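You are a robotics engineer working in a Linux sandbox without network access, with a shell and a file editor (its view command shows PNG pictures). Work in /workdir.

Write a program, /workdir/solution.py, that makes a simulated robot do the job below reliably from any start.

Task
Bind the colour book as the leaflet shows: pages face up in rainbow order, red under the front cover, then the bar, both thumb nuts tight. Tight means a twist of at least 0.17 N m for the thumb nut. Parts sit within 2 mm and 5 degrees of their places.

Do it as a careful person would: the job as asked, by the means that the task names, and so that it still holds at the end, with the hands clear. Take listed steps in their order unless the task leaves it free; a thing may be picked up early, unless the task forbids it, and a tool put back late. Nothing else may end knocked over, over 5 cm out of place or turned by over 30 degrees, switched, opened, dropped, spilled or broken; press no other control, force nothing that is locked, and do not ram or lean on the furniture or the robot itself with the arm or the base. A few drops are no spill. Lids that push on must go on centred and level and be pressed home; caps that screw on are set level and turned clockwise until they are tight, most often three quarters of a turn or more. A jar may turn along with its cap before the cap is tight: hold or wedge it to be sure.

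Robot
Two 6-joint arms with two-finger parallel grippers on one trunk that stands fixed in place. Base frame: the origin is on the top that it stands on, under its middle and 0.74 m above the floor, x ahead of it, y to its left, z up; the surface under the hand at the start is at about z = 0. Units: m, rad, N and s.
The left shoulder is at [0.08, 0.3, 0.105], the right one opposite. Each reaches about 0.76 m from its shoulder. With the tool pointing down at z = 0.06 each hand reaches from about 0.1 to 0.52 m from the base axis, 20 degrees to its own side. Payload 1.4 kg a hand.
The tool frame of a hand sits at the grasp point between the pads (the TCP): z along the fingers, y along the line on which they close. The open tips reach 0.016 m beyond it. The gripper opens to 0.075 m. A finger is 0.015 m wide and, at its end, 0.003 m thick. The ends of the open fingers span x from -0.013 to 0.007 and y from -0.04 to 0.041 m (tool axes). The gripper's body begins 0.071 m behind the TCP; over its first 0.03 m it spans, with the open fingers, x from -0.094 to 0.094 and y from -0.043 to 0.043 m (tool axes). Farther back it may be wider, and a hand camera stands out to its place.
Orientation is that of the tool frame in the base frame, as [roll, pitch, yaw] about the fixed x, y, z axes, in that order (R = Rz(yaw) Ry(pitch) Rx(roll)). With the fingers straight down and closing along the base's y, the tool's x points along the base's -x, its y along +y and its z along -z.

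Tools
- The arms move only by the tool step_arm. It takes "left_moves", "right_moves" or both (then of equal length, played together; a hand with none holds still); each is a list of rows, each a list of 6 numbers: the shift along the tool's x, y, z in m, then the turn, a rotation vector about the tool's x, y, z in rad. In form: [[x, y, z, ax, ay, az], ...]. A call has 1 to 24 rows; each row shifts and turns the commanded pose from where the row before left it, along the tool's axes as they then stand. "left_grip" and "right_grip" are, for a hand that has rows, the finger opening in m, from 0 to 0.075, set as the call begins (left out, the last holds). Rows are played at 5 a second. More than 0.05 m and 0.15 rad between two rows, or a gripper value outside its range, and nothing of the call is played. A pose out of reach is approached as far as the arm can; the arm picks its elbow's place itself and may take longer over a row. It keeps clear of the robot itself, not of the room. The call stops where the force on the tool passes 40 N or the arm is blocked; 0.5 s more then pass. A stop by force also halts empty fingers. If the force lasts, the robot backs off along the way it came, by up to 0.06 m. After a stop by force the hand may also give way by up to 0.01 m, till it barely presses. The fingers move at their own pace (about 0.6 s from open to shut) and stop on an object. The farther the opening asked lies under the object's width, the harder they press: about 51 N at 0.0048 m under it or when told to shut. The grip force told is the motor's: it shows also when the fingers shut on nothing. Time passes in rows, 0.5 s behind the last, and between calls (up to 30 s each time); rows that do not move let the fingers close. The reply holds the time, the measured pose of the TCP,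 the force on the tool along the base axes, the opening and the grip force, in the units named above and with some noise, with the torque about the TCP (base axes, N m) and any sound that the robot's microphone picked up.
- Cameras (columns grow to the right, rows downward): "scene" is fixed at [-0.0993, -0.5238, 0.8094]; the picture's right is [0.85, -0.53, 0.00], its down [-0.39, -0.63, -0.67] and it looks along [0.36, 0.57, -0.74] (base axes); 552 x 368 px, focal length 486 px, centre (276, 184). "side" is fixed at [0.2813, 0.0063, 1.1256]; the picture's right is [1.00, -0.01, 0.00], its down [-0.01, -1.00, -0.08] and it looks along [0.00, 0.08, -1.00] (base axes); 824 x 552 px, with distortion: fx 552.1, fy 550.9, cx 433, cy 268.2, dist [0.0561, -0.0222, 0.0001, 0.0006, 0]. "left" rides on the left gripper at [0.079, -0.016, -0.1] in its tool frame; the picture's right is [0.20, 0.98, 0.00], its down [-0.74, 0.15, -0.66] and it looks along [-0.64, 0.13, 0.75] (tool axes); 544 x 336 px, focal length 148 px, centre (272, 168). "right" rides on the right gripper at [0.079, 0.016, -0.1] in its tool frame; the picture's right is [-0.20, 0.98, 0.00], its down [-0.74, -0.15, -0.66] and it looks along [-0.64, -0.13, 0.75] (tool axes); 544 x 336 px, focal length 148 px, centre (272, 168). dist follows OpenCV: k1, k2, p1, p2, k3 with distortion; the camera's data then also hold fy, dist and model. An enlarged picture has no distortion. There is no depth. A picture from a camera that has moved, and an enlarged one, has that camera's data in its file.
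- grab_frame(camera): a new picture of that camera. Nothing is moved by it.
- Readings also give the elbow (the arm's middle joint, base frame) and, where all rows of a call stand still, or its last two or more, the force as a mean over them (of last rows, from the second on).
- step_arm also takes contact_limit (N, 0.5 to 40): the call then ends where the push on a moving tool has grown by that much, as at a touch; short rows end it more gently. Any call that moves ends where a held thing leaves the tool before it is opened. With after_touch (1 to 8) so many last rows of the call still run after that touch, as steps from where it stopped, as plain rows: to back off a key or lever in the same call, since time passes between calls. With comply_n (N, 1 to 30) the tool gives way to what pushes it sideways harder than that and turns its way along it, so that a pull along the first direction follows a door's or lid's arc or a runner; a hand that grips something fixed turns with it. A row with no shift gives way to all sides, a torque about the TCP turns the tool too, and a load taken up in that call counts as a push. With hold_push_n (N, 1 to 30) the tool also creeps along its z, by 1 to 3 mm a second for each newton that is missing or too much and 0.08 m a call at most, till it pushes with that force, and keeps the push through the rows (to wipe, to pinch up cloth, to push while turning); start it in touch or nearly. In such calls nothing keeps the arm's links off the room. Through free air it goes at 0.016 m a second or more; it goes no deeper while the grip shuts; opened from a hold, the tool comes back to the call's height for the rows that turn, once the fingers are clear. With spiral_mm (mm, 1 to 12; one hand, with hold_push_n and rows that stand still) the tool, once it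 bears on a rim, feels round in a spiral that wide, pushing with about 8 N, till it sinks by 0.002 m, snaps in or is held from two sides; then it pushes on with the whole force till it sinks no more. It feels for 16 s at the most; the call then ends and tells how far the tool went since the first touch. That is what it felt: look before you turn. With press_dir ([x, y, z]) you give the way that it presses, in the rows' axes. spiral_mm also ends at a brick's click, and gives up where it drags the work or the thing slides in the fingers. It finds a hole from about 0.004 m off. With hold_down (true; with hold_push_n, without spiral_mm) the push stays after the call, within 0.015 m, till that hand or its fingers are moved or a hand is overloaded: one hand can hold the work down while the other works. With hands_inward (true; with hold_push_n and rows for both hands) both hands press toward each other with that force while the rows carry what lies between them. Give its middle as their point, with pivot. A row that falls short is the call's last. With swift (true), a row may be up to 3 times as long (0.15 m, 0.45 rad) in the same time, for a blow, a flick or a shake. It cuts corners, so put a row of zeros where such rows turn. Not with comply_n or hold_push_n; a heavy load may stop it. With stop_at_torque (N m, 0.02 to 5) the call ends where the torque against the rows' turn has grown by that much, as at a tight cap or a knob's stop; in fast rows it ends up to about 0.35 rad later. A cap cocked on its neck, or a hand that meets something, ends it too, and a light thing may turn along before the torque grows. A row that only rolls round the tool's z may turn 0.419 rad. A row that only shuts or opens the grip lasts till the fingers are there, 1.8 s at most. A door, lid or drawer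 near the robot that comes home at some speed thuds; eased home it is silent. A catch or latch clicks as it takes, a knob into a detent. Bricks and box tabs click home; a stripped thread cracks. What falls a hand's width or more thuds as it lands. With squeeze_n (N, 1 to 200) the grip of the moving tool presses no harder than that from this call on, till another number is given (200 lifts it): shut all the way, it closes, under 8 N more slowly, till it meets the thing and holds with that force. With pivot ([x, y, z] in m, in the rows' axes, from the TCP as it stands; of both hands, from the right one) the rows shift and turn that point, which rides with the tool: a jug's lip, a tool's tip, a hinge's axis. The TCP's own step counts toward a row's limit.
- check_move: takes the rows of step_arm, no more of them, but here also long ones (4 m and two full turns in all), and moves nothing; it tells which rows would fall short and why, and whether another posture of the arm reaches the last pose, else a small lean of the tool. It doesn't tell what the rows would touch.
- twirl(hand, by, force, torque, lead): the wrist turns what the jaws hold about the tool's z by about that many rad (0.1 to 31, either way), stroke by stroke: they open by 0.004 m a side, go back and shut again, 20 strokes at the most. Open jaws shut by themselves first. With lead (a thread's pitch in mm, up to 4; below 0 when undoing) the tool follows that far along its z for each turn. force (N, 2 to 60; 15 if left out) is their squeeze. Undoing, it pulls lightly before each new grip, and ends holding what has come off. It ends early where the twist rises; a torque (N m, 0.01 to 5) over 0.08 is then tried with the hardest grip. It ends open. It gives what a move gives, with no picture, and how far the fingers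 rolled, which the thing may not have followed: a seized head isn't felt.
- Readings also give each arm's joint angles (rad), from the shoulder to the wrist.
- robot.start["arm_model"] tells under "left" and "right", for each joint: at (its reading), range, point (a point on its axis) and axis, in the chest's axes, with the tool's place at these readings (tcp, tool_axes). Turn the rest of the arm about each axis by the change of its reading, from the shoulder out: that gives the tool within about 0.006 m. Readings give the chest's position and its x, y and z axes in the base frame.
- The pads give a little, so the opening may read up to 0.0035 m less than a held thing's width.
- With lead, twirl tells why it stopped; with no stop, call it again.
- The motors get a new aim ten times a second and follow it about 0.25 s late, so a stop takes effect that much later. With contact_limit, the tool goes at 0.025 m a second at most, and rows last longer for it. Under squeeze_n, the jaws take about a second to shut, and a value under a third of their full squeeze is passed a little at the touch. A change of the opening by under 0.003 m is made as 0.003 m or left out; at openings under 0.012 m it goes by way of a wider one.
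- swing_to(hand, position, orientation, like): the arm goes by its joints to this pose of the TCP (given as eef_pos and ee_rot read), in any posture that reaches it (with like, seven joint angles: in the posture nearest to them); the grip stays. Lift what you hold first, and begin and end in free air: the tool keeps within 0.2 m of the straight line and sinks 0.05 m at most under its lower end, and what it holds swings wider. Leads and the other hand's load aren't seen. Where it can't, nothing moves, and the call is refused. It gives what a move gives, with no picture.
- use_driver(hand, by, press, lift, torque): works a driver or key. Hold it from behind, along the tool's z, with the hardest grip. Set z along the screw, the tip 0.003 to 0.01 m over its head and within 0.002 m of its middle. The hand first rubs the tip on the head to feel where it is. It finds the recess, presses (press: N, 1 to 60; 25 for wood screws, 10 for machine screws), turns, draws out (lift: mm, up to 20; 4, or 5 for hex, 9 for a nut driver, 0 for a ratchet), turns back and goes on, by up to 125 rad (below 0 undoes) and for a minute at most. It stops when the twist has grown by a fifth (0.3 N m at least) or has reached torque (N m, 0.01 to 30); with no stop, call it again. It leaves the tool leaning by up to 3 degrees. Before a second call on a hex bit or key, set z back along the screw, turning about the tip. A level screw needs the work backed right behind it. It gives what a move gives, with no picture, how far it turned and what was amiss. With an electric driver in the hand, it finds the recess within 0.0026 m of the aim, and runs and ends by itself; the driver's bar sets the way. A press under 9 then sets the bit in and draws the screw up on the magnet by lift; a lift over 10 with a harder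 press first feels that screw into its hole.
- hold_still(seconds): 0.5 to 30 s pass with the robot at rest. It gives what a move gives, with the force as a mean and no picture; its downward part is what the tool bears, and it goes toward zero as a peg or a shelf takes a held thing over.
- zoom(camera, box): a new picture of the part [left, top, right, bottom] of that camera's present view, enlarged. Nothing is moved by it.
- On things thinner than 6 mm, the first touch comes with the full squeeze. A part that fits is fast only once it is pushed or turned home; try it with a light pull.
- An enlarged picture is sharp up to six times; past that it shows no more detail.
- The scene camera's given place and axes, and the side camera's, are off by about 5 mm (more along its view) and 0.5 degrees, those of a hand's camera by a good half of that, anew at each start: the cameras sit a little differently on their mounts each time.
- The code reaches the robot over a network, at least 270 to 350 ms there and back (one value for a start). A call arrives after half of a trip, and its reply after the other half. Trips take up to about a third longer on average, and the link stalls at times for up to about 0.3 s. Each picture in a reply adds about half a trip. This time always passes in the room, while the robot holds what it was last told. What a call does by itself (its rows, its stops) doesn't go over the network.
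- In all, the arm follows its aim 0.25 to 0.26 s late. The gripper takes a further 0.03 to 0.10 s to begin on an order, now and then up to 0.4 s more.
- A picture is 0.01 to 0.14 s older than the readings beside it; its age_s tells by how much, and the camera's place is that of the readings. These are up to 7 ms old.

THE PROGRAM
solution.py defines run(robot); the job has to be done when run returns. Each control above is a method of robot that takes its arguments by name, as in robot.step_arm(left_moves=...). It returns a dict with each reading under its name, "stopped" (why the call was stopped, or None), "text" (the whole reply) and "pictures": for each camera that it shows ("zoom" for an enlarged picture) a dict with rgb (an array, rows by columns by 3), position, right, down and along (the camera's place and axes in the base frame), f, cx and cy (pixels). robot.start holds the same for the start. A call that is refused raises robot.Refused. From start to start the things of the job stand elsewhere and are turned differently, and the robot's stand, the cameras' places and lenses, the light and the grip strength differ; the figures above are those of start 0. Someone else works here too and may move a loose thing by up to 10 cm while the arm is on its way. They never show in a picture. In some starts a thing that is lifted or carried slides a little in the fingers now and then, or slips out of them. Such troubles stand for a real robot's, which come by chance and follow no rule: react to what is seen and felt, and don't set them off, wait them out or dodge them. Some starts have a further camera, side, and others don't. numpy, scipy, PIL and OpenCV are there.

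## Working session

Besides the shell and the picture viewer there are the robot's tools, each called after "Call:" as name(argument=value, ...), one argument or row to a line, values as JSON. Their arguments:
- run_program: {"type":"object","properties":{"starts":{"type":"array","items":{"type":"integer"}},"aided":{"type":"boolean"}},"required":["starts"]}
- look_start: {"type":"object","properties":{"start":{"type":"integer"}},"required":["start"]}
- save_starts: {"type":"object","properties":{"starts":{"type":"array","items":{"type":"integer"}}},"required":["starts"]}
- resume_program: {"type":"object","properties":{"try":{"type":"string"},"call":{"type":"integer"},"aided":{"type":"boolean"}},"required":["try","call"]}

Start 0 reads:
clock: 0.0
left_eef_pos: [0.4004, 0.2918, 0.1132]
left_ee_rot: [-3.119, 0.004, -3.135]
left_ft_force: [0.7, 1.1, 0.6]
left_ft_torque: [0.01, -0.04, 0.0]
left_width: 0.075
left_gripper_force: 0.0
left_joint angles: [0.012, 0.435, 0.0, 1.34, 1.361, 1.548, 0.017]
left_elbow: [0.191, 0.2981, 0.344]
right_eef_pos: [0.3985, -0.2922, 0.1217]
right_ee_rot: [3.121, -0.016, 3.133]
right_ft_force: [0.5, -0.2, -0.8]
right_ft_torque: [0.04, 0.02, 0.01]
right_width: 0.075
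right_gripper_force: 0.1
right_joint angles: [0.01, 0.449, 0.0, 1.29, 1.417, 1.55, 0.019]
right_elbow: [0.1939, -0.2992, 0.3428]
chest position: [-0.0001, 0.0002, 0.1051]
chest axes: [[1.0, 0.0, 0.0], [0.0, 1.0, 0.0], [0.0, 0.0, 1.0]]
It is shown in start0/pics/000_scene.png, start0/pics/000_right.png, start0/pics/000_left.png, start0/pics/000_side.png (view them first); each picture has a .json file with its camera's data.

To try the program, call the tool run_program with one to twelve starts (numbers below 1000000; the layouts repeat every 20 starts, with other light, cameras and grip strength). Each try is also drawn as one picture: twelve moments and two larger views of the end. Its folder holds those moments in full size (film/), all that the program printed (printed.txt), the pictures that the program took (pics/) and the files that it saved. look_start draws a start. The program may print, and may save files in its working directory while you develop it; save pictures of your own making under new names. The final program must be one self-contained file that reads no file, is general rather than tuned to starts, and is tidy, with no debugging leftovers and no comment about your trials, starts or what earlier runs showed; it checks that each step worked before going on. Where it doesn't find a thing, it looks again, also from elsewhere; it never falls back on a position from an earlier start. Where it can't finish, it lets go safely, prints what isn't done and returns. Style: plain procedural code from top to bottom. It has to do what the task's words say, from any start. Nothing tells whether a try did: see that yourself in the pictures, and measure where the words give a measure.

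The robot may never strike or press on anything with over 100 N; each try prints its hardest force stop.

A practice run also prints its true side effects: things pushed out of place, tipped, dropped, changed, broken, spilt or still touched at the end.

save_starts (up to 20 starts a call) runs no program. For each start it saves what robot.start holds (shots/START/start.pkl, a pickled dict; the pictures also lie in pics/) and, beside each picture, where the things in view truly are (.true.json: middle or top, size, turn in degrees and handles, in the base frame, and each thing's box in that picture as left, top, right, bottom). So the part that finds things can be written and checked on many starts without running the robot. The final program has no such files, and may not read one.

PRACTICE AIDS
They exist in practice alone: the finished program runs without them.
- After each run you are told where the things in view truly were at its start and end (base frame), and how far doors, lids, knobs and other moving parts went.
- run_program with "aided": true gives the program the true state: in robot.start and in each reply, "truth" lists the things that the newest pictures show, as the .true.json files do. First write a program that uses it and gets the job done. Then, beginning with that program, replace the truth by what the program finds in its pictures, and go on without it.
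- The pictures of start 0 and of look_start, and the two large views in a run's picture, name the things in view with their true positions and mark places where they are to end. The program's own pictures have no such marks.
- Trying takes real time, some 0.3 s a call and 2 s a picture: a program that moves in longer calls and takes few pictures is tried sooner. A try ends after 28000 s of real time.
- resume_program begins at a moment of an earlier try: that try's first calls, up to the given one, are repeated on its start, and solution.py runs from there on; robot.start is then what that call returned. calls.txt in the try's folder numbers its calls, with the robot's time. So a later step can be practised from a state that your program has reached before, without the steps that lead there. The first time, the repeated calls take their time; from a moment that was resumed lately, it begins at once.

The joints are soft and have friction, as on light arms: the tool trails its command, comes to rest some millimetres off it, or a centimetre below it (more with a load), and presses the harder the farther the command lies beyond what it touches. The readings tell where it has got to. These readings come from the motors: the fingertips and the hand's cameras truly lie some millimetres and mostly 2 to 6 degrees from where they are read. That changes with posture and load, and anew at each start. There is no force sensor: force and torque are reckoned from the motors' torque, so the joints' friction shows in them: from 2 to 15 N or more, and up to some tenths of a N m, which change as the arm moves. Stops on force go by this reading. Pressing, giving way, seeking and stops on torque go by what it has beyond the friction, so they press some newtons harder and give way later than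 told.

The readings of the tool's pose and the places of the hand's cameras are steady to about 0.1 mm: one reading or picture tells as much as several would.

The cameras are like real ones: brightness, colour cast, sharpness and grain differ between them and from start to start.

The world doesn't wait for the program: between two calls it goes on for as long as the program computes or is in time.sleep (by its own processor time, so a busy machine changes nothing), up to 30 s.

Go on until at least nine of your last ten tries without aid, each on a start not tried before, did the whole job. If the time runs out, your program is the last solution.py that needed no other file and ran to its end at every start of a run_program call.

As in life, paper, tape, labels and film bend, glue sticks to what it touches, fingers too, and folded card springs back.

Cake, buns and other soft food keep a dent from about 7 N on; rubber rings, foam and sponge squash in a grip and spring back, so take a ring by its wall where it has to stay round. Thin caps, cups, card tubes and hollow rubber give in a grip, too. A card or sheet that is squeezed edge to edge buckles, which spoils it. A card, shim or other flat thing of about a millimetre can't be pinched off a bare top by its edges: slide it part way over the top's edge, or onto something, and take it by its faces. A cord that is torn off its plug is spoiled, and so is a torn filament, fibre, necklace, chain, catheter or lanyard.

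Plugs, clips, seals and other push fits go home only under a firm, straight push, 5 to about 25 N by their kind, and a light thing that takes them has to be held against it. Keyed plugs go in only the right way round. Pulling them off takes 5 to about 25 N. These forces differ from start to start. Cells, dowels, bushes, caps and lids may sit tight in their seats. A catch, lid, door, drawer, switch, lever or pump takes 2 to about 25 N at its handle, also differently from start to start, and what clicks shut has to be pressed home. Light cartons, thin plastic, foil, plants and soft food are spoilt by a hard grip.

```bash
cd /workdir; ls -laR . | head -50; cat start0/pics/*.json; nproc; free -g; python3 -V
```

```text
.:
total 16
drwxr-xr-x  4 agent agent 4096 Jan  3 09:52 .
drwxr-xr-x 22 root  root  4096 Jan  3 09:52 ..
drwxr-xr-x  2 agent agent 4096 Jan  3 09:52 pics
drwxr-xr-x  3 agent agent 4096 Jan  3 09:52 start0

./pics:
total 8
drwxr-xr-x 2 agent agent 4096 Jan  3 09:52 .
drwxr-xr-x 4 agent agent 4096 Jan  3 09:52 ..

./start0:
total 12
drwxr-xr-x 3 agent agent 4096 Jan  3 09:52 .
drwxr-xr-x 4 agent agent 4096 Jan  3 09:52 ..
drwxr-xr-x 2 agent agent 4096 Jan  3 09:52 pics

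./start0/pics:
total 1548
drwxr-xr-x 2 agent agent   4096 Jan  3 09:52 .
drwxr-xr-x 3 agent agent   4096 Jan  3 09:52 ..
-rw-r--r-- 1 agent agent    194 Jan  1  1970 000_left.json
-rw-r--r-- 1 agent agent 324371 Jan  1  1970 000_left.png
-rw-r--r-- 1 agent agent    198 Jan  1  1970 000_right.json
-rw-r--r-- 1 agent agent 288293 Jan  1  1970 000_right.png
-rw-r--r-- 1 agent agent    200 Jan  1  1970 000_scene.json
-rw-r--r-- 1 agent agent 363713 Jan  1  1970 000_scene.png
-rw-r--r-- 1 agent agent    275 Jan  1  1970 000_side.json
-rw-r--r-- 1 agent agent 575785 Jan  1  1970 000_side.png
{"position": [0.321, 0.2777, 0.2134], "right": [-0.21, 0.9775, -0.0224], "down": [0.735, 0.173, 0.6558], "along": [0.6449, 0.1212, -0.7547], "f": 148.3, "cx": 272.0, "cy": 168.0, "age_s": 0.041}{"position": [0.3218, -0.2771, 0.2241], "right": [0.2111, 0.9773, 0.0173], "down": [0.7473, -0.1728, 0.6416], "along": [0.63, -0.1225, -0.7668], "f": 148.3, "cx": 272.0, "cy": 168.0, "age_s": 0.043}{"position": [-0.0993, -0.5238, 0.8094], "right": [0.8477, -0.5304, 0.0], "down": [-0.3928, -0.6277, -0.6721], "along": [0.3565, 0.5697, -0.7405], "f": 486.0, "cx": 276.0, "cy": 184.0, "age_s": 0.035}{"position": [0.2813, 0.0063, 1.1256], "right": [0.9999, -0.0101, 0.0], "down": [-0.0101, -0.997, -0.0763], "along": [0.0008, 0.0763, -0.9971], "f": 552.1, "cx": 433.0, "cy": 268.2, "fy": 550.9, "dist": [0.0561, -0.0222, 0.0001, 0.0006, 0], "model": "radial", "age_s": 0.028}2
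               total        used        free      shared  buff/cache   available
Mem:               3           0           3           0           0           3
Swap:              0           0           0
Python 3.13.15
```

View /workdir/start0/pics/000_scene.png

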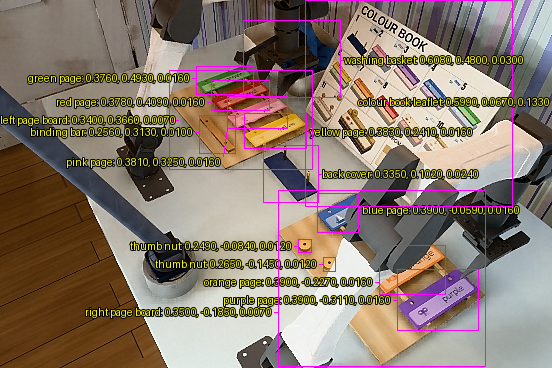

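View /workdir/start0/pics/000_side.png

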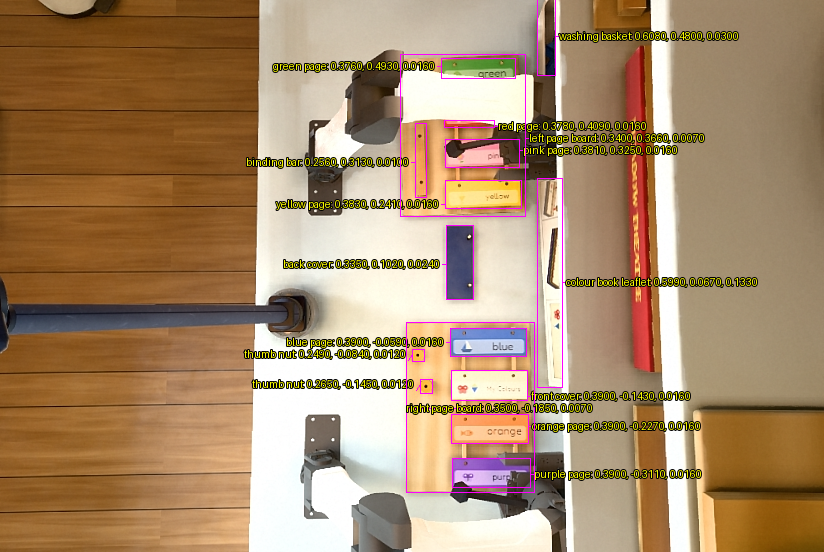

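View /workdir/start0/pics/000_left.png

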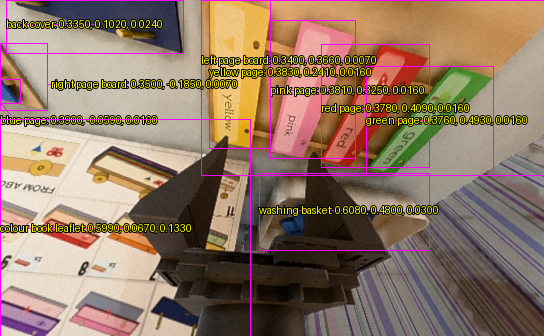

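View /workdir/start0/pics/000_right.png

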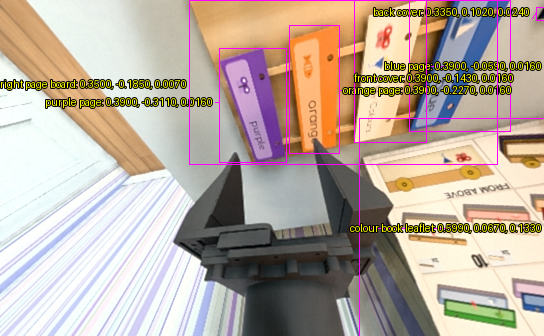

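Call:
save_starts(
  starts=[0,1,2,3,4,5,6,7,8,9,10,11,12,13,14,15,16,17,18,19],
)

```text
shots/0: start.pkl, pics/000_scene.true.json, pics/000_right.true.json, pics/000_left.true.json, pics/000_side.true.json
shots/1: start.pkl, pics/000_scene.true.json, pics/000_right.true.json, pics/000_left.true.json, pics/000_side.true.json
shots/2: start.pkl, pics/000_scene.true.json, pics/000_right.true.json, pics/000_left.true.json, pics/000_side.true.json
shots/3: start.pkl, pics/000_scene.true.json, pics/000_right.true.json, pics/000_left.true.json, pics/000_side.true.json
shots/4: start.pkl, pics/000_scene.true.json, pics/000_right.true.json, pics/000_left.true.json, pics/000_side.true.json
shots/5: start.pkl, pics/000_scene.true.json, pics/000_right.true.json, pics/000_left.true.json, pics/000_side.true.json
shots/6: start.pkl, pics/000_scene.true.json, pics/000_right.true.json, pics/000_left.true.json, pics/000_side.true.json
shots/7: start.pkl, pics/000_scene.true.json, pics/000_right.true.json, pics/000_left.true.json, pics/000_side.true.json
shots/8: start.pkl, pics/000_scene.true.json, pics/000_right.true.json, pics/000_left.true.json, pics/000_side.true.json
shots/9: start.pkl, pics/000_scene.true.json, pics/000_right.true.json, pics/000_left.true.json, pics/000_side.true.json
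shots/10: start.pkl, pics/000_scene.true.json, pics/000_right.true.json, pics/000_left.true.json, pics/000_side.true.json
shots/11: start.pkl, pics/000_scene.true.json, pics/000_right.true.json, pics/000_left.true.json, pics/000_side.true.json
shots/12: start.pkl, pics/000_scene.true.json, pics/000_right.true.json, pics/000_left.true.json, pics/000_side.true.json
shots/13: start.pkl, pics/000_scene.true.json, pics/000_right.true.json, pics/000_left.true.json, pics/000_side.true.json
shots/14: start.pkl, pics/000_scene.true.json, pics/000_right.true.json, pics/000_left.true.json, pics/000_side.true.json
shots/15: start.pkl, pics/000_scene.true.json, pics/000_right.true.json, pics/000_left.true.json, pics/000_side.true.json
shots/16: start.pkl, pics/000_scene.true.json, pics/000_right.true.json, pics/000_left.true.json, pics/000_side.true.json
shots/17: start.pkl, pics/000_scene.true.json, pics/000_right.true.json, pics/000_left.true.json, pics/000_side.true.json
shots/18: start.pkl, pics/000_scene.true.json, pics/000_right.true.json, pics/000_left.true.json, pics/000_side.true.json
shots/19: start.pkl, pics/000_scene.true.json, pics/000_right.true.json, pics/000_left.true.json, pics/000_side.true.json
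```

Call:
look_start(
  start=1,
)

```text
clock: 0.0
left_eef_pos: [0.3994, 0.2922, 0.1149]
left_ee_rot: [-3.124, 0.002, -3.133]
left_ft_force: [0.3, 0.4, -0.3]
left_ft_torque: [-0.03, 0.0, 0.03]
left_width: 0.0749
left_gripper_force: 0.1
left_joint angles: [0.012, 0.435, 0.0, 1.333, 1.372, 1.553, 0.021]
left_elbow: [0.1911, 0.2981, 0.3439]
right_eef_pos: [0.3977, -0.2935, 0.1223]
right_ee_rot: [3.123, -0.012, 3.133]
right_ft_force: [0.8, 0.4, 0.5]
right_ft_torque: [0.01, -0.02, -0.01]
right_width: 0.0749
right_gripper_force: 0.1
right_joint angles: [0.009, 0.442, 0.0, 1.295, 1.415, 1.552, 0.017]
right_elbow: [0.1929, -0.299, 0.3439]
chest position: [-0.0001, 0.0001, 0.1052]
chest axes: [[1.0, 0.0, 0.0], [0.0, 1.0, 0.0], [0.0, 0.0, 1.0]]
pictures: runs/002_start1/pics/000_scene.png, runs/002_start1/pics/000_right.png, runs/002_start1/pics/000_left.png, runs/002_start1/pics/000_side.png
```

```bash
cd /workdir; ls shots/0 shots/0/pics; cat shots/0/pics/000_side.true.json; echo; python3 -c "
import pickle,pprint
d=pickle.load(open('shots/0/start.pkl','rb'))
for k,v in d.items():
    if k=='pictures':
        for c,p in v.items(): print(c,{a:(b if a!='rgb' else b.shape) for a,b in p.items()})
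    else: print(k); pprint.pprint(v,width=200)
"
```

```text
shots/0:
pics
start.pkl

shots/0/pics:
000_left.json
000_left.png
000_left.true.json
000_right.json
000_right.png
000_right.true.json
000_scene.json
000_scene.png
000_scene.true.json
000_side.json
000_side.png
000_side.true.json
{"time_s": 0.0, "things": [{"name": "back cover", "centre": [0.335, 0.102, 0.024], "size": [0.15, 0.054, 0.048], "yaw": -90.0, "tilt": 0, "foot_top_z": [0.0, 0.048], "box": [446, 225, 473, 299]}, {"name": "pink page", "centre": [0.381, 0.325, 0.016], "size": [0.15, 0.054, 0.003], "yaw": 2.0, "tilt": 0, "foot_top_z": [0.014, 0.017], "box": [445, 139, 519, 167]}, {"name": "purple page", "centre": [0.39, -0.311, 0.016], "size": [0.15, 0.054, 0.003], "yaw": 0.0, "tilt": 0, "foot_top_z": [0.014, 0.017], "box": [452, 458, 530, 487]}, {"name": "blue page", "centre": [0.39, -0.059, 0.016], "size": [0.15, 0.054, 0.003], "yaw": 0.0, "tilt": 0, "foot_top_z": [0.014, 0.017], "box": [450, 328, 526, 356]}, {"name": "green page", "centre": [0.376, 0.493, 0.016], "size": [0.15, 0.054, 0.003], "yaw": 2.0, "tilt": 0, "foot_top_z": [0.014, 0.017], "box": [441, 58, 515, 78]}, {"name": "yellow page", "centre": [0.383, 0.241, 0.016], "size": [0.15, 0.054, 0.003], "yaw": 2.0, "tilt": 0, "foot_top_z": [0.014, 0.017], "box": [445, 180, 521, 208]}, {"name": "orange page", "centre": [0.39, -0.227, 0.016], "size": [0.15, 0.054, 0.003], "yaw": 0.0, "tilt": 0, "foot_top_z": [0.014, 0.017], "box": [451, 414, 528, 443]}, {"name": "red page", "centre": [0.378, 0.409, 0.016], "size": [0.15, 0.054, 0.003], "yaw": 2.0, "tilt": 0, "foot_top_z": [0.014, 0.017], "box": [444, 120, 494, 127]}, {"name": "front cover", "centre": [0.39, -0.143, 0.016], "size": [0.15, 0.054, 0.004], "yaw": 0.0, "tilt": 0, "foot_top_z": [0.014, 0.018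], "box": [451, 370, 527, 400]}, {"name": "binding bar", "centre": [0.256, 0.313, 0.01], "size": [0.15, 0.018, 0.008], "yaw": -88.0, "tilt": 0, "foot_top_z": [0.006, 0.014], "box": [415, 123, 426, 197]}, {"name": "thumb nut", "centre": [0.249, -0.084, 0.012], "size": [0.025, 0.025, 0.012], "yaw": 60.0, "tilt": 0, "foot_top_z": [0.006, 0.018], "box": [412, 349, 424, 361]}, {"name": "thumb nut", "centre": [0.265, -0.145, 0.012], "size": [0.025, 0.025, 0.012], "yaw": 180.0, "tilt": 0, "foot_top_z": [0.006, 0.018], "box": [420, 379, 432, 393]}, {"name": "left page board", "centre": [0.34, 0.366, 0.007], "size": [0.33, 0.25, 0.014], "yaw": -88.0, "tilt": 0, "foot_top_z": [0.0, 0.014], "box": [400, 54, 525, 216]}, {"name": "right page board", "centre": [0.35, -0.185, 0.007], "size": [0.33, 0.25, 0.014], "yaw": -90.0, "tilt": 0, "foot_top_z": [0.0, 0.014], "box": [406, 322, 534, 492]}, {"name": "colour book leaflet", "centre": [0.599, 0.067, 0.133], "size": [0.42, 0.193, 0.265], "yaw": -88.0, "tilt": 0, "foot_top_z": [0.0, 0.265], "box": [537, 178, 562, 387]}, {"name": "washing basket", "centre": [0.608, 0.48, 0.03], "size": [0.3, 0.216, 0.06], "yaw": -90.0, "tilt": 0, "foot_top_z": [0.0, 0.06], "box": [537, -5, 555, 75]}]}
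stopped
None
text
('clock: 0.0\n'
 'left_eef_pos: [0.4004, 0.2918, 0.1132]\n'
 'left_ee_rot: [-3.119, 0.004, -3.135]\n'
 'left_ft_force: [0.7, 1.1, 0.6]\n'
 'left_ft_torque: [0.01, -0.04, 0.0]\n'
 'left_width: 0.075\n'
 'left_gripper_force: 0.0\n'
 'left_joint angles: [0.012, 0.435, 0.0, 1.34, 1.361, 1.548, 0.017]\n'
 'left_elbow: [0.191, 0.2981, 0.344]\n'
 'right_eef_pos: [0.3985, -0.2922, 0.1217]\n'
 'right_ee_rot: [3.121, -0.016, 3.133]\n'
 'right_ft_force: [0.5, -0.2, -0.8]\n'
 'right_ft_torque: [0.04, 0.02, 0.01]\n'
 'right_width: 0.075\n'
 'right_gripper_force: 0.1\n'
 'right_joint angles: [0.01, 0.449, 0.0, 1.29, 1.417, 1.55, 0.019]\n'
 'right_elbow: [0.1939, -0.2992, 0.3428]\n'
 'chest position: [-0.0001, 0.0002, 0.1051]\n'
 'chest axes: [[1.0, 0.0, 0.0], [0.0, 1.0, 0.0], [0.0, 0.0, 1.0]]')
clock
0.0
left_eef_pos
[0.4004, 0.2918, 0.1132]
left_ee_rot
[-3.119, 0.004, -3.135]
left_ft_force
[0.7, 1.1, 0.6]
left_ft_torque
[0.01, -0.04, 0.0]
left_width
0.075
left_gripper_force
0.0
left_joint angles
[0.012, 0.435, 0.0, 1.34, 1.361, 1.548, 0.017]
left_elbow
[0.191, 0.2981, 0.344]
right_eef_pos
[0.3985, -0.2922, 0.1217]
right_ee_rot
[3.121, -0.016, 3.133]
right_ft_force
[0.5, -0.2, -0.8]
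right_ft_torque
[0.04, 0.02, 0.01]
right_width
0.075
right_gripper_force
0.1
right_joint angles
[0.01, 0.449, 0.0, 1.29, 1.417, 1.55, 0.019]
right_elbow
[0.1939, -0.2992, 0.3428]
chest position
[-0.0001, 0.0002, 0.1051]
chest axes
[[1.0, 0.0, 0.0], [0.0, 1.0, 0.0], [0.0, 0.0, 1.0]]
scene {'position': array([-0.0993, -0.5238,  0.8094]), 'right': array([ 0.8477, -0.5304,  0.    ]), 'down': array([-0.3928, -0.6277, -0.6721]), 'along': array([ 0.3565,  0.5697, -0.7405]), 'f': 486.0, 'cx': 276.0, 'cy': 184.0, 'age_s': 0.035, 'rgb': (368, 552, 3)}
right {'position': array([ 0.3218, -0.2771,  0.2241]), 'right': array([0.2111, 0.9773, 0.0173]), 'down': array([ 0.7473, -0.1728,  0.6416]), 'along': array([ 0.63  , -0.1225, -0.7668]), 'f': 148.3, 'cx': 272.0, 'cy': 168.0, 'age_s': 0.043, 'rgb': (336, 544, 3)}
left {'position': array([0.321 , 0.2777, 0.2134]), 'right': array([-0.21  ,  0.9775, -0.0224]), 'down': array([0.735 , 0.173 , 0.6558]), 'along': array([ 0.6449,  0.1212, -0.7547]), 'f': 148.3, 'cx': 272.0, 'cy': 168.0, 'age_s': 0.041, 'rgb': (336, 544, 3)}
side {'position': array([0.2813, 0.0063, 1.1256]), 'right': array([ 0.9999, -0.0101,  0.    ]), 'down': array([-0.0101, -0.997 , -0.0763]), 'along': array([ 8.000e-04,  7.630e-02, -9.971e-01]), 'f': 552.1, 'cx': 433.0, 'cy': 268.2, 'fy': 550.9, 'dist': array([ 0.0561, -0.0222,  0.0001,  0.0006,  0.    ]), 'model': 'radial', 'age_s': 0.028, 'rgb': (552, 824, 3)}
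arm_model
{'left': {'at': [0.01134, 0.43476, 0.0, 1.34024, 1.36205, 1.54863, 0.01798],
          'axis': [[0.0, 0.0, -1.0], [0.0114, 0.9999, 0.0], [0.0, 0.0, 0.0], [0.0114, 0.9999, 0.0], [0.0114, 0.9999, 0.0], [0.9999, -0.0114, 0.0048], [-0.0045, 0.0222, 0.9997]],
          'point': [[0.06, 0.3, -0.0409], [0.08, 0.2997, 0.0], [0.08, 0.2997, 0.0], [0.1912, 0.2985, 0.2395], [0.4432, 0.2956, 0.2486], [0.4831, 0.2952, 0.1748], [0.4437, 0.2949, 0.1393]],
          'range': [[-2.58309, 3.01942], [-1.53589, 2.05949], [0.0, 0.0], [0.03491, 3.05433], [-1.53589, 1.53589], [0.03491, 3.10669], [-2.05949, 2.05949]],
          'slides': [False, False, False, False, False, False, False],
          'tcp': [0.4003, 0.2917, 0.0081],
          'tool_axes': [[-1.0, -0.0066, -0.0044], [-0.0065, 0.9997, -0.0222], [0.0045, -0.0222, -0.9997]]},
 'right': {'at': [0.01065, 0.4482, 0.0, 1.29032, 1.41756, 1.54968, 0.01902],
           'axis': [[0.0, 0.0, 1.0], [-0.0106, 0.9999, 0.0], [0.0, 0.0, 0.0], [-0.0106, 0.9999, 0.0], [-0.0106, 0.9999, 0.0], [-0.9998, -0.0106, 0.0145], [-0.0147, 0.021, -0.9997]],
           'point': [[0.06, -0.3, -0.0409], [0.08, -0.2998, 0.0], [0.08, -0.2998, 0.0], [0.1944, -0.2986, 0.238], [0.4459, -0.2959, 0.2562], [0.4844, -0.2955, 0.1817], [0.4444, -0.2952, 0.1469]],
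           'range': [[-2.58309, 3.01942], [-1.53589, 2.05949], [0.0, 0.0], [0.03491, 3.05433], [-1.53589, 1.53589], [0.03491, 3.10669], [-2.05949, 2.05949]],
           'slides': [False, False, False, False, False, False, False],
           'tcp': [0.3984, -0.2921, 0.0166],
           'tool_axes': [[-0.9999, 0.0085, 0.0149], [0.0088, 0.9997, 0.0209], [-0.0147, 0.021, -0.9997]]}}
```

View /workdir/runs/002_start1/pics/000_scene.png

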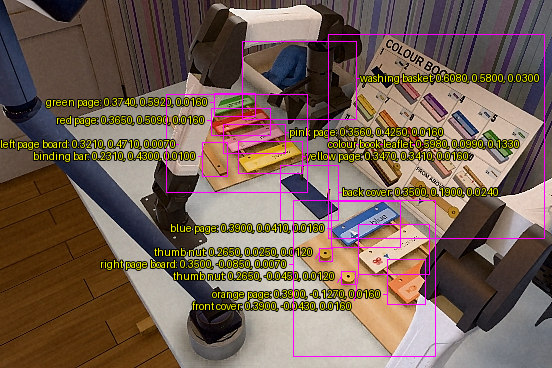

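```bash
cd /workdir; cat > /tmp/tab.py <<'E'
import json,glob,pickle
for s in range(20):
    th={}
    for f in glob.glob(f'shots/{s}/pics/*.true.json'):
        for t in json.load(open(f))['things']:
            th[(t['name'],tuple(t['centre']))]=t
    d=pickle.load(open(f'shots/{s}/start.pkl','rb'))
    print('---',s,d['left_eef_pos'],d['right_eef_pos'],{c:(p['rgb'].shape[:2],round(p['f']),p['position'].round(2).tolist()) for c,p in d['pictures'].items()})
    print('  '+'; '.join(f"{k[0].replace(' page','')} {t['centre'][0]:.3f},{t['centre'][1]:.3f},{t['yaw']:.0f}" for k,t in sorted(th.items())))
E
python3 /tmp/tab.py
python3 -c "
from PIL import Image
import numpy as np
ims=[Image.open(f'shots/{s}/pics/000_scene.png').convert('RGB') for s in range(20)]
for k in range(2):
    W=Image.new('RGB',(552*3,368*3))
    for i,im in enumerate(ims[k*9:k*9+9]): W.paste(im,((i%3)*552,(i//3)*368))
    W.save(f'/tmp/scene{k}.png')
"
```

```text
--- 0 [0.4004, 0.2918, 0.1132] [0.3985, -0.2922, 0.1217] {'scene': ((368, 552), 486, [-0.1, -0.52, 0.81]), 'right': ((336, 544), 148, [0.32, -0.28, 0.22]), 'left': ((336, 544), 148, [0.32, 0.28, 0.21]), 'side': ((552, 824), 552, [0.28, 0.01, 1.13])}
  back cover 0.335,0.102,-90; binding bar 0.256,0.313,-88; blue 0.390,-0.059,0; colour book leaflet 0.599,0.067,-88; front cover 0.390,-0.143,0; green 0.376,0.493,2; left board 0.340,0.366,-88; orange 0.390,-0.227,0; pink 0.381,0.325,2; purple 0.390,-0.311,0; red 0.378,0.409,2; right board 0.350,-0.185,-90; thumb nut 0.249,-0.084,60; thumb nut 0.265,-0.145,180; washing basket 0.608,0.480,-90; yellow 0.383,0.241,2
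--- 1 [0.3994, 0.2922, 0.1149] [0.3977, -0.2935, 0.1223] {'scene': ((368, 552), 506, [-0.19, -0.45, 0.81]), 'right': ((336, 544), 148, [0.32, -0.28, 0.22]), 'left': ((336, 544), 148, [0.32, 0.28, 0.22]), 'side': ((552, 824), 756, [0.07, 0.33, 1.49])}
  back cover 0.350,0.190,-90; binding bar 0.231,0.430,-96; blue 0.390,0.041,0; colour book leaflet 0.598,0.099,-91; front cover 0.390,-0.043,0; green 0.374,0.592,-6; left board 0.321,0.471,-96; orange 0.390,-0.127,0; pink 0.356,0.425,-6; purple 0.390,-0.211,0; red 0.365,0.509,-6; right board 0.350,-0.085,-90; thumb nut 0.265,-0.045,180; thumb nut 0.265,0.025,180; washing basket 0.608,0.580,-90; yellow 0.347,0.341,-6
--- 2 [0.3962, 0.2917, 0.1189] [0.3991, -0.2935, 0.1216] {'scene': ((368, 552), 467, [-0.13, 0.55, 0.85]), 'right': ((336, 544), 148, [0.32, -0.28, 0.22]), 'left': ((336, 544), 148, [0.32, 0.28, 0.22]), 'side': ((552, 824), 723, [0.05, -0.12, 1.1])}Traceback (most recent call last):
  File "/tmp/tab.py", line 9, in <module>
    print('  '+'; '.join(f"{k[0].replace(' page','')} {t['centre'][0]:.3f},{t['centre'][1]:.3f},{t['yaw']:.0f}" for k,t in sorted(th.items())))
               ~~~~~~~~~^^^^^^^^^^^^^^^^^^^^^^^^^^^^^^^^^^^^^^^^^^^^^^^^^^^^^^^^^^^^^^^^^^^^^^^^^^^^^^^^^^^^^^^^^^^^^^^^^^^^^^^^^^^^^^^^^^^^^^
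  File "/tmp/tab.py", line 9, in <genexpr>
    print('  '+'; '.join(f"{k[0].replace(' page','')} {t['centre'][0]:.3f},{t['centre'][1]:.3f},{t['yaw']:.0f}" for k,t in sorted(th.items())))
                                                                                                 ~^^^^^^^
KeyError: 'yaw'
```

View /tmp/scene0.png

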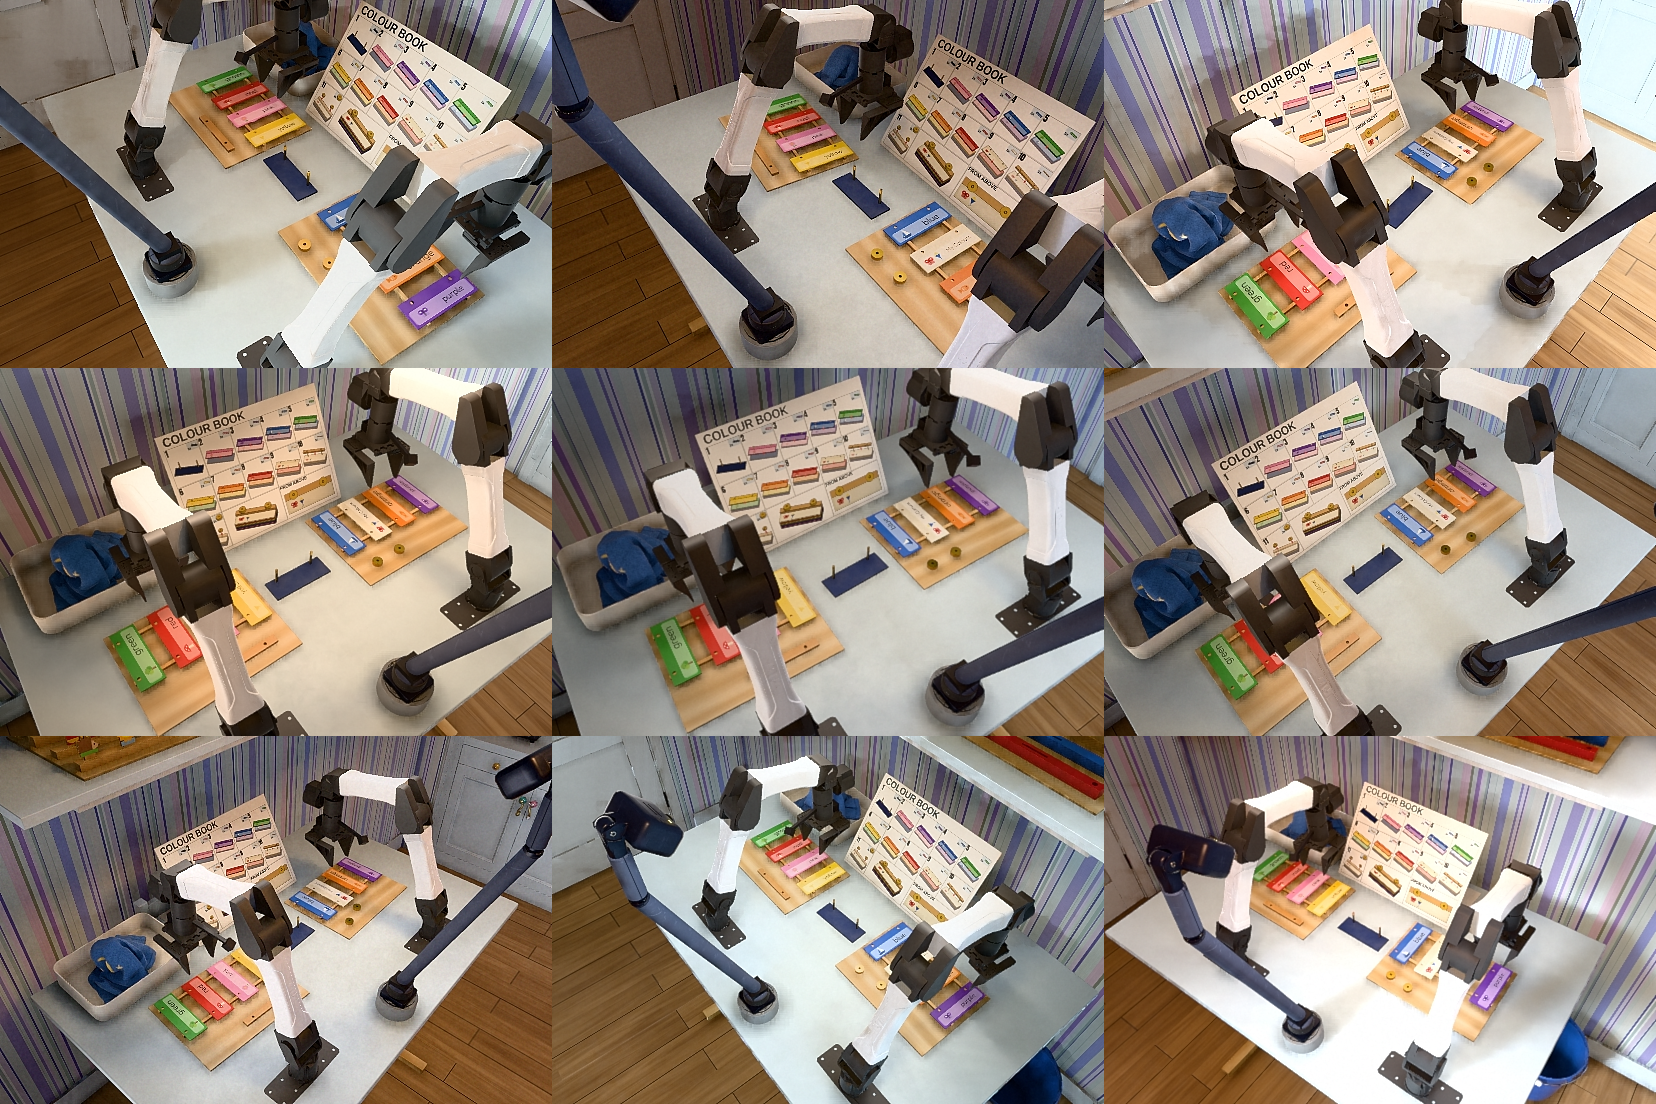

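```bash
cd /workdir; sed -i "s/{t\['yaw'\]:.0f}/{t.get('yaw',999):.0f}/" /tmp/tab.py; python3 /tmp/tab.py
python3 -c "
from PIL import Image
import numpy as np
ims=[Image.open(f'shots/{s}/pics/000_side.png').convert('RGB') for s in range(20)]
for k in range(2):
    W=Image.new('RGB',(824*2,552*2))
    for i,im in enumerate(ims[k*4:k*4+4]): W.paste(im,((i%2)*824,(i//2)*552))
    W.save(f'/tmp/side{k}.png')
"
```

```text
--- 0 [0.4004, 0.2918, 0.1132] [0.3985, -0.2922, 0.1217] {'scene': ((368, 552), 486, [-0.1, -0.52, 0.81]), 'right': ((336, 544), 148, [0.32, -0.28, 0.22]), 'left': ((336, 544), 148, [0.32, 0.28, 0.21]), 'side': ((552, 824), 552, [0.28, 0.01, 1.13])}
  back cover 0.335,0.102,-90; binding bar 0.256,0.313,-88; blue 0.390,-0.059,0; colour book leaflet 0.599,0.067,-88; front cover 0.390,-0.143,0; green 0.376,0.493,2; left board 0.340,0.366,-88; orange 0.390,-0.227,0; pink 0.381,0.325,2; purple 0.390,-0.311,0; red 0.378,0.409,2; right board 0.350,-0.185,-90; thumb nut 0.249,-0.084,60; thumb nut 0.265,-0.145,180; washing basket 0.608,0.480,-90; yellow 0.383,0.241,2
--- 1 [0.3994, 0.2922, 0.1149] [0.3977, -0.2935, 0.1223] {'scene': ((368, 552), 506, [-0.19, -0.45, 0.81]), 'right': ((336, 544), 148, [0.32, -0.28, 0.22]), 'left': ((336, 544), 148, [0.32, 0.28, 0.22]), 'side': ((552, 824), 756, [0.07, 0.33, 1.49])}
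  back cover 0.350,0.190,-90; binding bar 0.231,0.430,-96; blue 0.390,0.041,0; colour book leaflet 0.598,0.099,-91; front cover 0.390,-0.043,0; green 0.374,0.592,-6; left board 0.321,0.471,-96; orange 0.390,-0.127,0; pink 0.356,0.425,-6; purple 0.390,-0.211,0; red 0.365,0.509,-6; right board 0.350,-0.085,-90; thumb nut 0.265,-0.045,180; thumb nut 0.265,0.025,180; washing basket 0.608,0.580,-90; yellow 0.347,0.341,-6
--- 2 [0.3962, 0.2917, 0.1189] [0.3991, -0.2935, 0.1216] {'scene': ((368, 552), 467, [-0.13, 0.55, 0.85]), 'right': ((336, 544), 148, [0.32, -0.28, 0.22]), 'left': ((336, 544), 148, [0.32, 0.28, 0.22]), 'side': ((552, 824), 723, [0.05, -0.12, 1.1])}
  back cover 0.338,-0.015,-84; binding bar 0.236,0.222,-92; blue 0.390,-0.159,0; blue t-shirt 0.611,0.389,999; front cover 0.390,-0.243,0; green 0.366,0.394,-2; left board 0.322,0.269,-92; orange 0.390,-0.327,0; pink 0.361,0.226,-2; purple 0.390,-0.411,0; red 0.364,0.310,-2; right board 0.350,-0.285,-90; thumb nut 0.265,-0.245,180; thumb nut 0.265,-0.175,180; washing basket 0.608,0.380,-90; yellow 0.359,0.142,-2
--- 3 [0.3988, 0.2925, 0.1157] [0.3981, -0.293, 0.1217] {'scene': ((368, 552), 489, [-0.21, 0.44, 0.88]), 'right': ((336, 544), 148, [0.32, -0.28, 0.22]), 'left': ((336, 544), 148, [0.32, 0.28, 0.22]), 'side': ((552, 824), 756, [-0.01, -0.16, 1.08])}
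  back cover 0.337,0.001,-90; binding bar 0.229,0.212,-89; blue 0.390,-0.159,0; blue t-shirt 0.611,0.389,999; front cover 0.390,-0.243,0; green 0.349,0.391,1; left board 0.313,0.264,-89; orange 0.390,-0.327,0; pink 0.354,0.223,1; purple 0.390,-0.411,0; red 0.351,0.307,1; right board 0.350,-0.285,-90; thumb nut 0.265,-0.245,180; thumb nut 0.265,-0.175,180; washing basket 0.608,0.380,-90; yellow 0.356,0.139,1
--- 4 [0.3982, 0.2914, 0.1144] [0.4003, -0.2929, 0.1217] {'scene': ((368, 552), 502, [-0.22, 0.42, 0.89]), 'right': ((336, 544), 148, [0.32, -0.28, 0.22]), 'left': ((336, 544), 148, [0.32, 0.28, 0.22]), 'side': ((552, 824), 756, [-0.06, -0.15, 1.07])}
  back cover 0.342,-0.018,-88; binding bar 0.239,0.223,-92; blue 0.390,-0.159,0; blue t-shirt 0.611,0.389,999; front cover 0.390,-0.243,0; green 0.369,0.396,-2; left board 0.325,0.271,-92; orange 0.390,-0.327,0; pink 0.364,0.228,-2; purple 0.390,-0.411,0; red 0.366,0.312,-2; right board 0.350,-0.285,-90; thumb nut 0.265,-0.245,180; thumb nut 0.265,-0.175,180; washing basket 0.608,0.380,-90; yellow 0.362,0.144,-2
--- 5 [0.3987, 0.2911, 0.1177] [0.3982, -0.2923, 0.1217] {'scene': ((368, 552), 456, [-0.12, 0.41, 0.94]), 'right': ((336, 544), 148, [0.32, -0.28, 0.22]), 'left': ((336, 544), 148, [0.32, 0.28, 0.22]), 'side': ((552, 824), 660, [0.28, -0.11, 1.12])}
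  back cover 0.347,-0.005,-90; binding bar 0.239,0.216,-91; blue 0.390,-0.159,0; blue t-shirt 0.611,0.389,999; front cover 0.390,-0.243,0; green 0.366,0.390,-1; left board 0.324,0.265,-91; orange 0.390,-0.327,0; pink 0.364,0.222,-1; purple 0.390,-0.411,0; red 0.365,0.306,-1; right board 0.350,-0.285,-90; thumb nut 0.249,-0.254,-29; thumb nut 0.265,-0.175,180; washing basket 0.608,0.380,-90; yellow 0.362,0.138,-1
--- 6 [0.399, 0.2916, 0.1155] [0.3988, -0.2933, 0.1222] {'scene': ((368, 552), 506, [-0.3, 0.82, 1.02]), 'right': ((336, 544), 148, [0.32, -0.28, 0.22]), 'left': ((336, 544), 148, [0.32, 0.28, 0.22]), 'side': ((552, 824), 756, [-0.1, 0.3, 1.4])}
  back cover 0.350,-0.010,-90; binding bar 0.236,0.225,-95; blue 0.390,-0.159,0; blue t-shirt 0.611,0.389,999; front cover 0.390,-0.243,0; green 0.374,0.391,-5; left board 0.325,0.268,-95; orange 0.390,-0.327,0; pink 0.361,0.223,-5; purple 0.390,-0.411,0; red 0.368,0.307,-5; right board 0.350,-0.285,-90; thumb nut 0.265,-0.175,180; thumb nut 0.285,-0.244,15; washing basket 0.608,0.380,-90; yellow 0.354,0.139,-5
--- 7 [0.3989, 0.2924, 0.1157] [0.4006, -0.293, 0.1217] {'scene': ((368, 552), 506, [-0.25, -0.59, 1.17]), 'right': ((336, 544), 148, [0.32, -0.28, 0.22]), 'left': ((336, 544), 148, [0.32, 0.28, 0.22]), 'side': ((552, 824), 590, [0.31, -0.02, 1.13])}
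  back cover 0.335,0.079,-85; binding bar 0.265,0.315,-90; blue 0.393,-0.064,0; blue t-shirt 0.611,0.489,999; front cover 0.393,-0.148,0; green 0.390,0.491,0; left board 0.350,0.365,-90; orange 0.393,-0.232,0; pink 0.390,0.323,0; purple 0.394,-0.316,0; red 0.390,0.407,0; right board 0.353,-0.190,-90; thumb nut 0.268,-0.080,-180; thumb nut 0.279,-0.153,-70; washing basket 0.608,0.480,-90; yellow 0.390,0.239,0
--- 8 [0.3993, 0.2917, 0.1158] [0.399, -0.2926, 0.1222] {'scene': ((368, 552), 506, [-0.4, -0.51, 1.13]), 'right': ((336, 544), 148, [0.32, -0.28, 0.22]), 'left': ((336, 544), 148, [0.32, 0.28, 0.22]), 'side': ((552, 824), 756, [0.01, -0.07, 1.09])}
  back cover 0.348,0.075,-92; binding bar 0.270,0.315,-91; blue 0.391,-0.064,0; colour book leaflet 0.601,0.081,-91; front cover 0.391,-0.148,0; green 0.398,0.490,-1; left board 0.356,0.364,-91; orange 0.390,-0.232,0; pink 0.396,0.322,-1; purple 0.390,-0.316,0; red 0.397,0.406,-1; right board 0.350,-0.189,-90; thumb nut 0.259,-0.138,-16; thumb nut 0.266,-0.079,180; washing basket 0.608,0.480,-90; yellow 0.395,0.238,-1
--- 9 [0.3985, 0.2912, 0.115] [0.3985, -0.2924, 0.1218] {'scene': ((368, 552), 420, [0.0, 0.6, 0.94]), 'right': ((336, 544), 148, [0.32, -0.28, 0.22]), 'left': ((336, 544), 148, [0.32, 0.28, 0.22]), 'side': ((552, 824), 756, [0.05, -0.11, 1.09])}
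  back cover 0.344,0.106,-90; binding bar 0.265,0.315,-90; blue 0.390,-0.059,0; blue t-shirt 0.611,0.489,999; front cover 0.390,-0.143,0; green 0.390,0.491,0; left board 0.350,0.365,-90; orange 0.390,-0.227,0; pink 0.390,0.323,0; purple 0.390,-0.311,0; red 0.390,0.407,0; right board 0.350,-0.185,-90; thumb nut 0.261,-0.088,-43; thumb nut 0.265,-0.145,180; washing basket 0.608,0.480,-90; yellow 0.390,0.239,0
--- 10 [0.3997, 0.2911, 0.1145] [0.3997, -0.2923, 0.1213] {'scene': ((368, 552), 407, [0.16, 0.92, 0.62]), 'right': ((336, 544), 148, [0.32, -0.28, 0.22]), 'left': ((336, 544), 148, [0.32, 0.28, 0.21]), 'side': ((552, 824), 756, [-0.11, 0.16, 1.05])}
  back cover 0.335,0.079,-89; binding bar 0.248,0.300,-83; blue 0.390,-0.059,0; blue t-shirt 0.611,0.489,999; front cover 0.390,-0.143,0; green 0.351,0.490,7; left board 0.327,0.360,-83; orange 0.390,-0.227,0; pink 0.372,0.323,7; purple 0.390,-0.311,0; red 0.361,0.407,7; right board 0.350,-0.185,-90; thumb nut 0.265,-0.145,180; thumb nut 0.265,-0.075,180; washing basket 0.608,0.480,-90; yellow 0.382,0.240,7
--- 11 [0.3987, 0.2924, 0.1148] [0.4002, -0.2925, 0.1216] {'scene': ((368, 552), 506, [-0.25, -0.41, 0.81]), 'right': ((336, 544), 148, [0.32, -0.28, 0.22]), 'left': ((336, 544), 148, [0.32, 0.28, 0.22]), 'side': ((552, 824), 568, [0.29, 0.4, 1.12])}
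  back cover 0.294,0.207,-91; binding bar 0.214,0.416,-89; blue 0.340,0.041,0; colour book leaflet 0.570,0.199,-91; front cover 0.340,-0.043,0; green 0.336,0.594,1; left board 0.298,0.467,-89; orange 0.340,-0.127,0; pink 0.339,0.426,1; purple 0.340,-0.211,0; red 0.338,0.510,1; right board 0.300,-0.085,-90; thumb nut 0.215,0.025,180; thumb nut 0.232,-0.055,94; washing basket 0.558,0.580,-90; yellow 0.340,0.342,1
--- 12 [0.3978, 0.2927, 0.1082] [0.399, -0.2918, 0.1258] {'scene': ((368, 552), 506, [-0.21, -0.54, 0.71]), 'right': ((336, 544), 148, [0.32, -0.28, 0.23]), 'left': ((336, 544), 148, [0.32, 0.28, 0.21]), 'side': ((552, 824), 693, [0.06, -0.12, 1.08])}
  back cover 0.341,0.099,-87; binding bar 0.262,0.317,-89; blue 0.390,-0.059,0; colour book leaflet 0.611,0.101,-91; front cover 0.390,-0.143,0; green 0.385,0.494,1; left board 0.346,0.368,-89; orange 0.390,-0.227,0; pink 0.387,0.326,1; purple 0.390,-0.311,0; red 0.386,0.410,1; right board 0.350,-0.185,-90; thumb nut 0.265,-0.145,180; thumb nut 0.279,-0.071,-9; washing basket 0.608,0.480,-90; yellow 0.387,0.242,1
--- 13 [0.3992, 0.2918, 0.1152] [0.4007, -0.2918, 0.122] {'scene': ((368, 552), 506, [-0.35, 0.65, 0.67]), 'right': ((336, 544), 148, [0.32, -0.28, 0.22]), 'left': ((336, 544), 148, [0.32, 0.28, 0.22]), 'side': ((552, 824), 747, [0.05, 0.07, 1.11])}
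  back cover 0.338,0.097,-82; binding bar 0.216,0.321,-93; blue 0.390,-0.059,0; colour book leaflet 0.600,0.100,-87; front cover 0.390,-0.143,0; green 0.349,0.492,-3; left board 0.303,0.368,-93; orange 0.390,-0.227,0; pink 0.341,0.324,-3; purple 0.390,-0.311,0; red 0.345,0.408,-3; right board 0.350,-0.185,-90; thumb nut 0.265,-0.145,180; thumb nut 0.265,-0.075,180; washing basket 0.608,0.480,-90; yellow 0.337,0.240,-3
--- 14 [0.3981, 0.2914, 0.1157] [0.3992, -0.2932, 0.1224] {'scene': ((368, 552), 460, [-0.1, 0.48, 0.92]), 'right': ((336, 544), 148, [0.32, -0.28, 0.22]), 'left': ((336, 544), 148, [0.32, 0.28, 0.22]), 'side': ((552, 824), 756, [0.06, -0.08, 1.11])}
  back cover 0.346,-0.002,-88; binding bar 0.223,0.218,80; blue 0.390,-0.159,0; blue t-shirt 0.611,0.389,999; front cover 0.390,-0.243,0; green 0.371,0.394,-3; left board 0.325,0.270,-93; orange 0.390,-0.327,0; pink 0.363,0.226,-3; purple 0.390,-0.411,0; red 0.367,0.310,-3; right board 0.350,-0.285,-90; thumb nut 0.265,-0.245,180; thumb nut 0.265,-0.175,180; washing basket 0.608,0.380,-90; yellow 0.360,0.142,-3
--- 15 [0.3998, 0.2919, 0.1161] [0.3995, -0.2933, 0.1224] {'scene': ((368, 552), 506, [-0.21, 0.6, 0.84]), 'right': ((336, 544), 148, [0.32, -0.28, 0.22]), 'left': ((336, 544), 148, [0.32, 0.28, 0.22]), 'side': ((552, 824), 756, [0.06, 0.0, 1.11])}
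  back cover 0.342,0.103,-95; binding bar 0.246,0.298,-109; blue 0.402,-0.064,0; colour book leaflet 0.607,0.099,-88; front cover 0.402,-0.148,0; green 0.390,0.491,0; left board 0.350,0.365,-90; orange 0.403,-0.232,0; pink 0.390,0.323,0; purple 0.403,-0.316,0; red 0.390,0.407,0; right board 0.362,-0.190,-90; thumb nut 0.277,-0.150,-180; thumb nut 0.277,-0.080,-180; washing basket 0.608,0.480,-90; yellow 0.390,0.239,0
--- 16 [0.399, 0.2916, 0.1143] [0.4, -0.2925, 0.1216] {'scene': ((368, 552), 492, [-0.09, -0.46, 0.88]), 'right': ((336, 544), 148, [0.32, -0.28, 0.22]), 'left': ((336, 544), 148, [0.32, 0.28, 0.22]), 'side': ((552, 824), 756, [-0.17, -0.15, 1.39])}
  back cover 0.342,0.086,-89; binding bar 0.256,0.324,-94; blue 0.390,-0.059,0; colour book leaflet 0.610,0.081,-88; front cover 0.390,-0.143,0; green 0.394,0.490,-4; left board 0.345,0.367,-94; orange 0.390,-0.227,0; pink 0.382,0.322,-4; purple 0.390,-0.311,0; red 0.388,0.406,-4; right board 0.350,-0.185,-90; thumb nut 0.265,-0.145,180; thumb nut 0.265,-0.075,180; washing basket 0.608,0.480,-90; yellow 0.375,0.238,-4
--- 17 [0.3976, 0.2923, 0.1142] [0.4008, -0.2914, 0.122] {'scene': ((368, 552), 506, [-0.35, 0.65, 0.64]), 'right': ((336, 544), 148, [0.32, -0.28, 0.22]), 'left': ((336, 544), 148, [0.32, 0.28, 0.22]), 'side': ((552, 824), 664, [-0.13, 0.19, 1.05])}
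  back cover 0.292,0.024,-86; binding bar 0.179,0.243,74; blue 0.340,-0.109,0; blue t-shirt 0.561,0.439,999; front cover 0.340,-0.193,0; green 0.302,0.444,3; left board 0.269,0.316,-87; orange 0.340,-0.277,0; pink 0.311,0.277,3; purple 0.340,-0.361,0; red 0.306,0.360,3; right board 0.300,-0.235,-90; thumb nut 0.215,-0.195,180; thumb nut 0.215,-0.125,180; washing basket 0.558,0.430,-90; yellow 0.315,0.193,3
--- 18 [0.4001, 0.2915, 0.1151] [0.3997, -0.2929, 0.1217] {'scene': ((368, 552), 467, [-0.1, 0.54, 0.94]), 'right': ((336, 544), 148, [0.32, -0.28, 0.22]), 'left': ((336, 544), 148, [0.32, 0.28, 0.22]), 'side': ((552, 824), 756, [0.07, -0.05, 1.1])}
  back cover 0.336,0.078,-94; binding bar 0.268,0.317,-89; blue 0.390,-0.059,0; blue t-shirt 0.611,0.489,999; front cover 0.390,-0.143,0; green 0.391,0.494,1; left board 0.353,0.368,-89; orange 0.390,-0.227,0; pink 0.393,0.326,1; purple 0.390,-0.311,0; red 0.392,0.410,1; right board 0.350,-0.185,-90; thumb nut 0.249,-0.070,139; thumb nut 0.265,-0.145,180; washing basket 0.608,0.480,-90; yellow 0.394,0.242,1
--- 19 [0.3982, 0.291, 0.1154] [0.3994, -0.2929, 0.1217] {'scene': ((368, 552), 420, [-0.06, 0.6, 0.82]), 'right': ((336, 544), 148, [0.32, -0.28, 0.22]), 'left': ((336, 544), 148, [0.32, 0.28, 0.22]), 'side': ((552, 824), 756, [-0.05, -0.12, 1.07])}
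  back cover 0.344,-0.015,-92; binding bar 0.226,0.208,-88; blue 0.390,-0.159,0; blue t-shirt 0.611,0.389,999; front cover 0.390,-0.243,0; green 0.344,0.389,2; left board 0.309,0.261,-88; orange 0.390,-0.327,0; pink 0.350,0.221,2; purple 0.390,-0.411,0; red 0.347,0.305,2; right board 0.350,-0.285,-90; thumb nut 0.265,-0.245,180; thumb nut 0.265,-0.175,180; washing basket 0.608,0.380,-90; yellow 0.354,0.137,2
```

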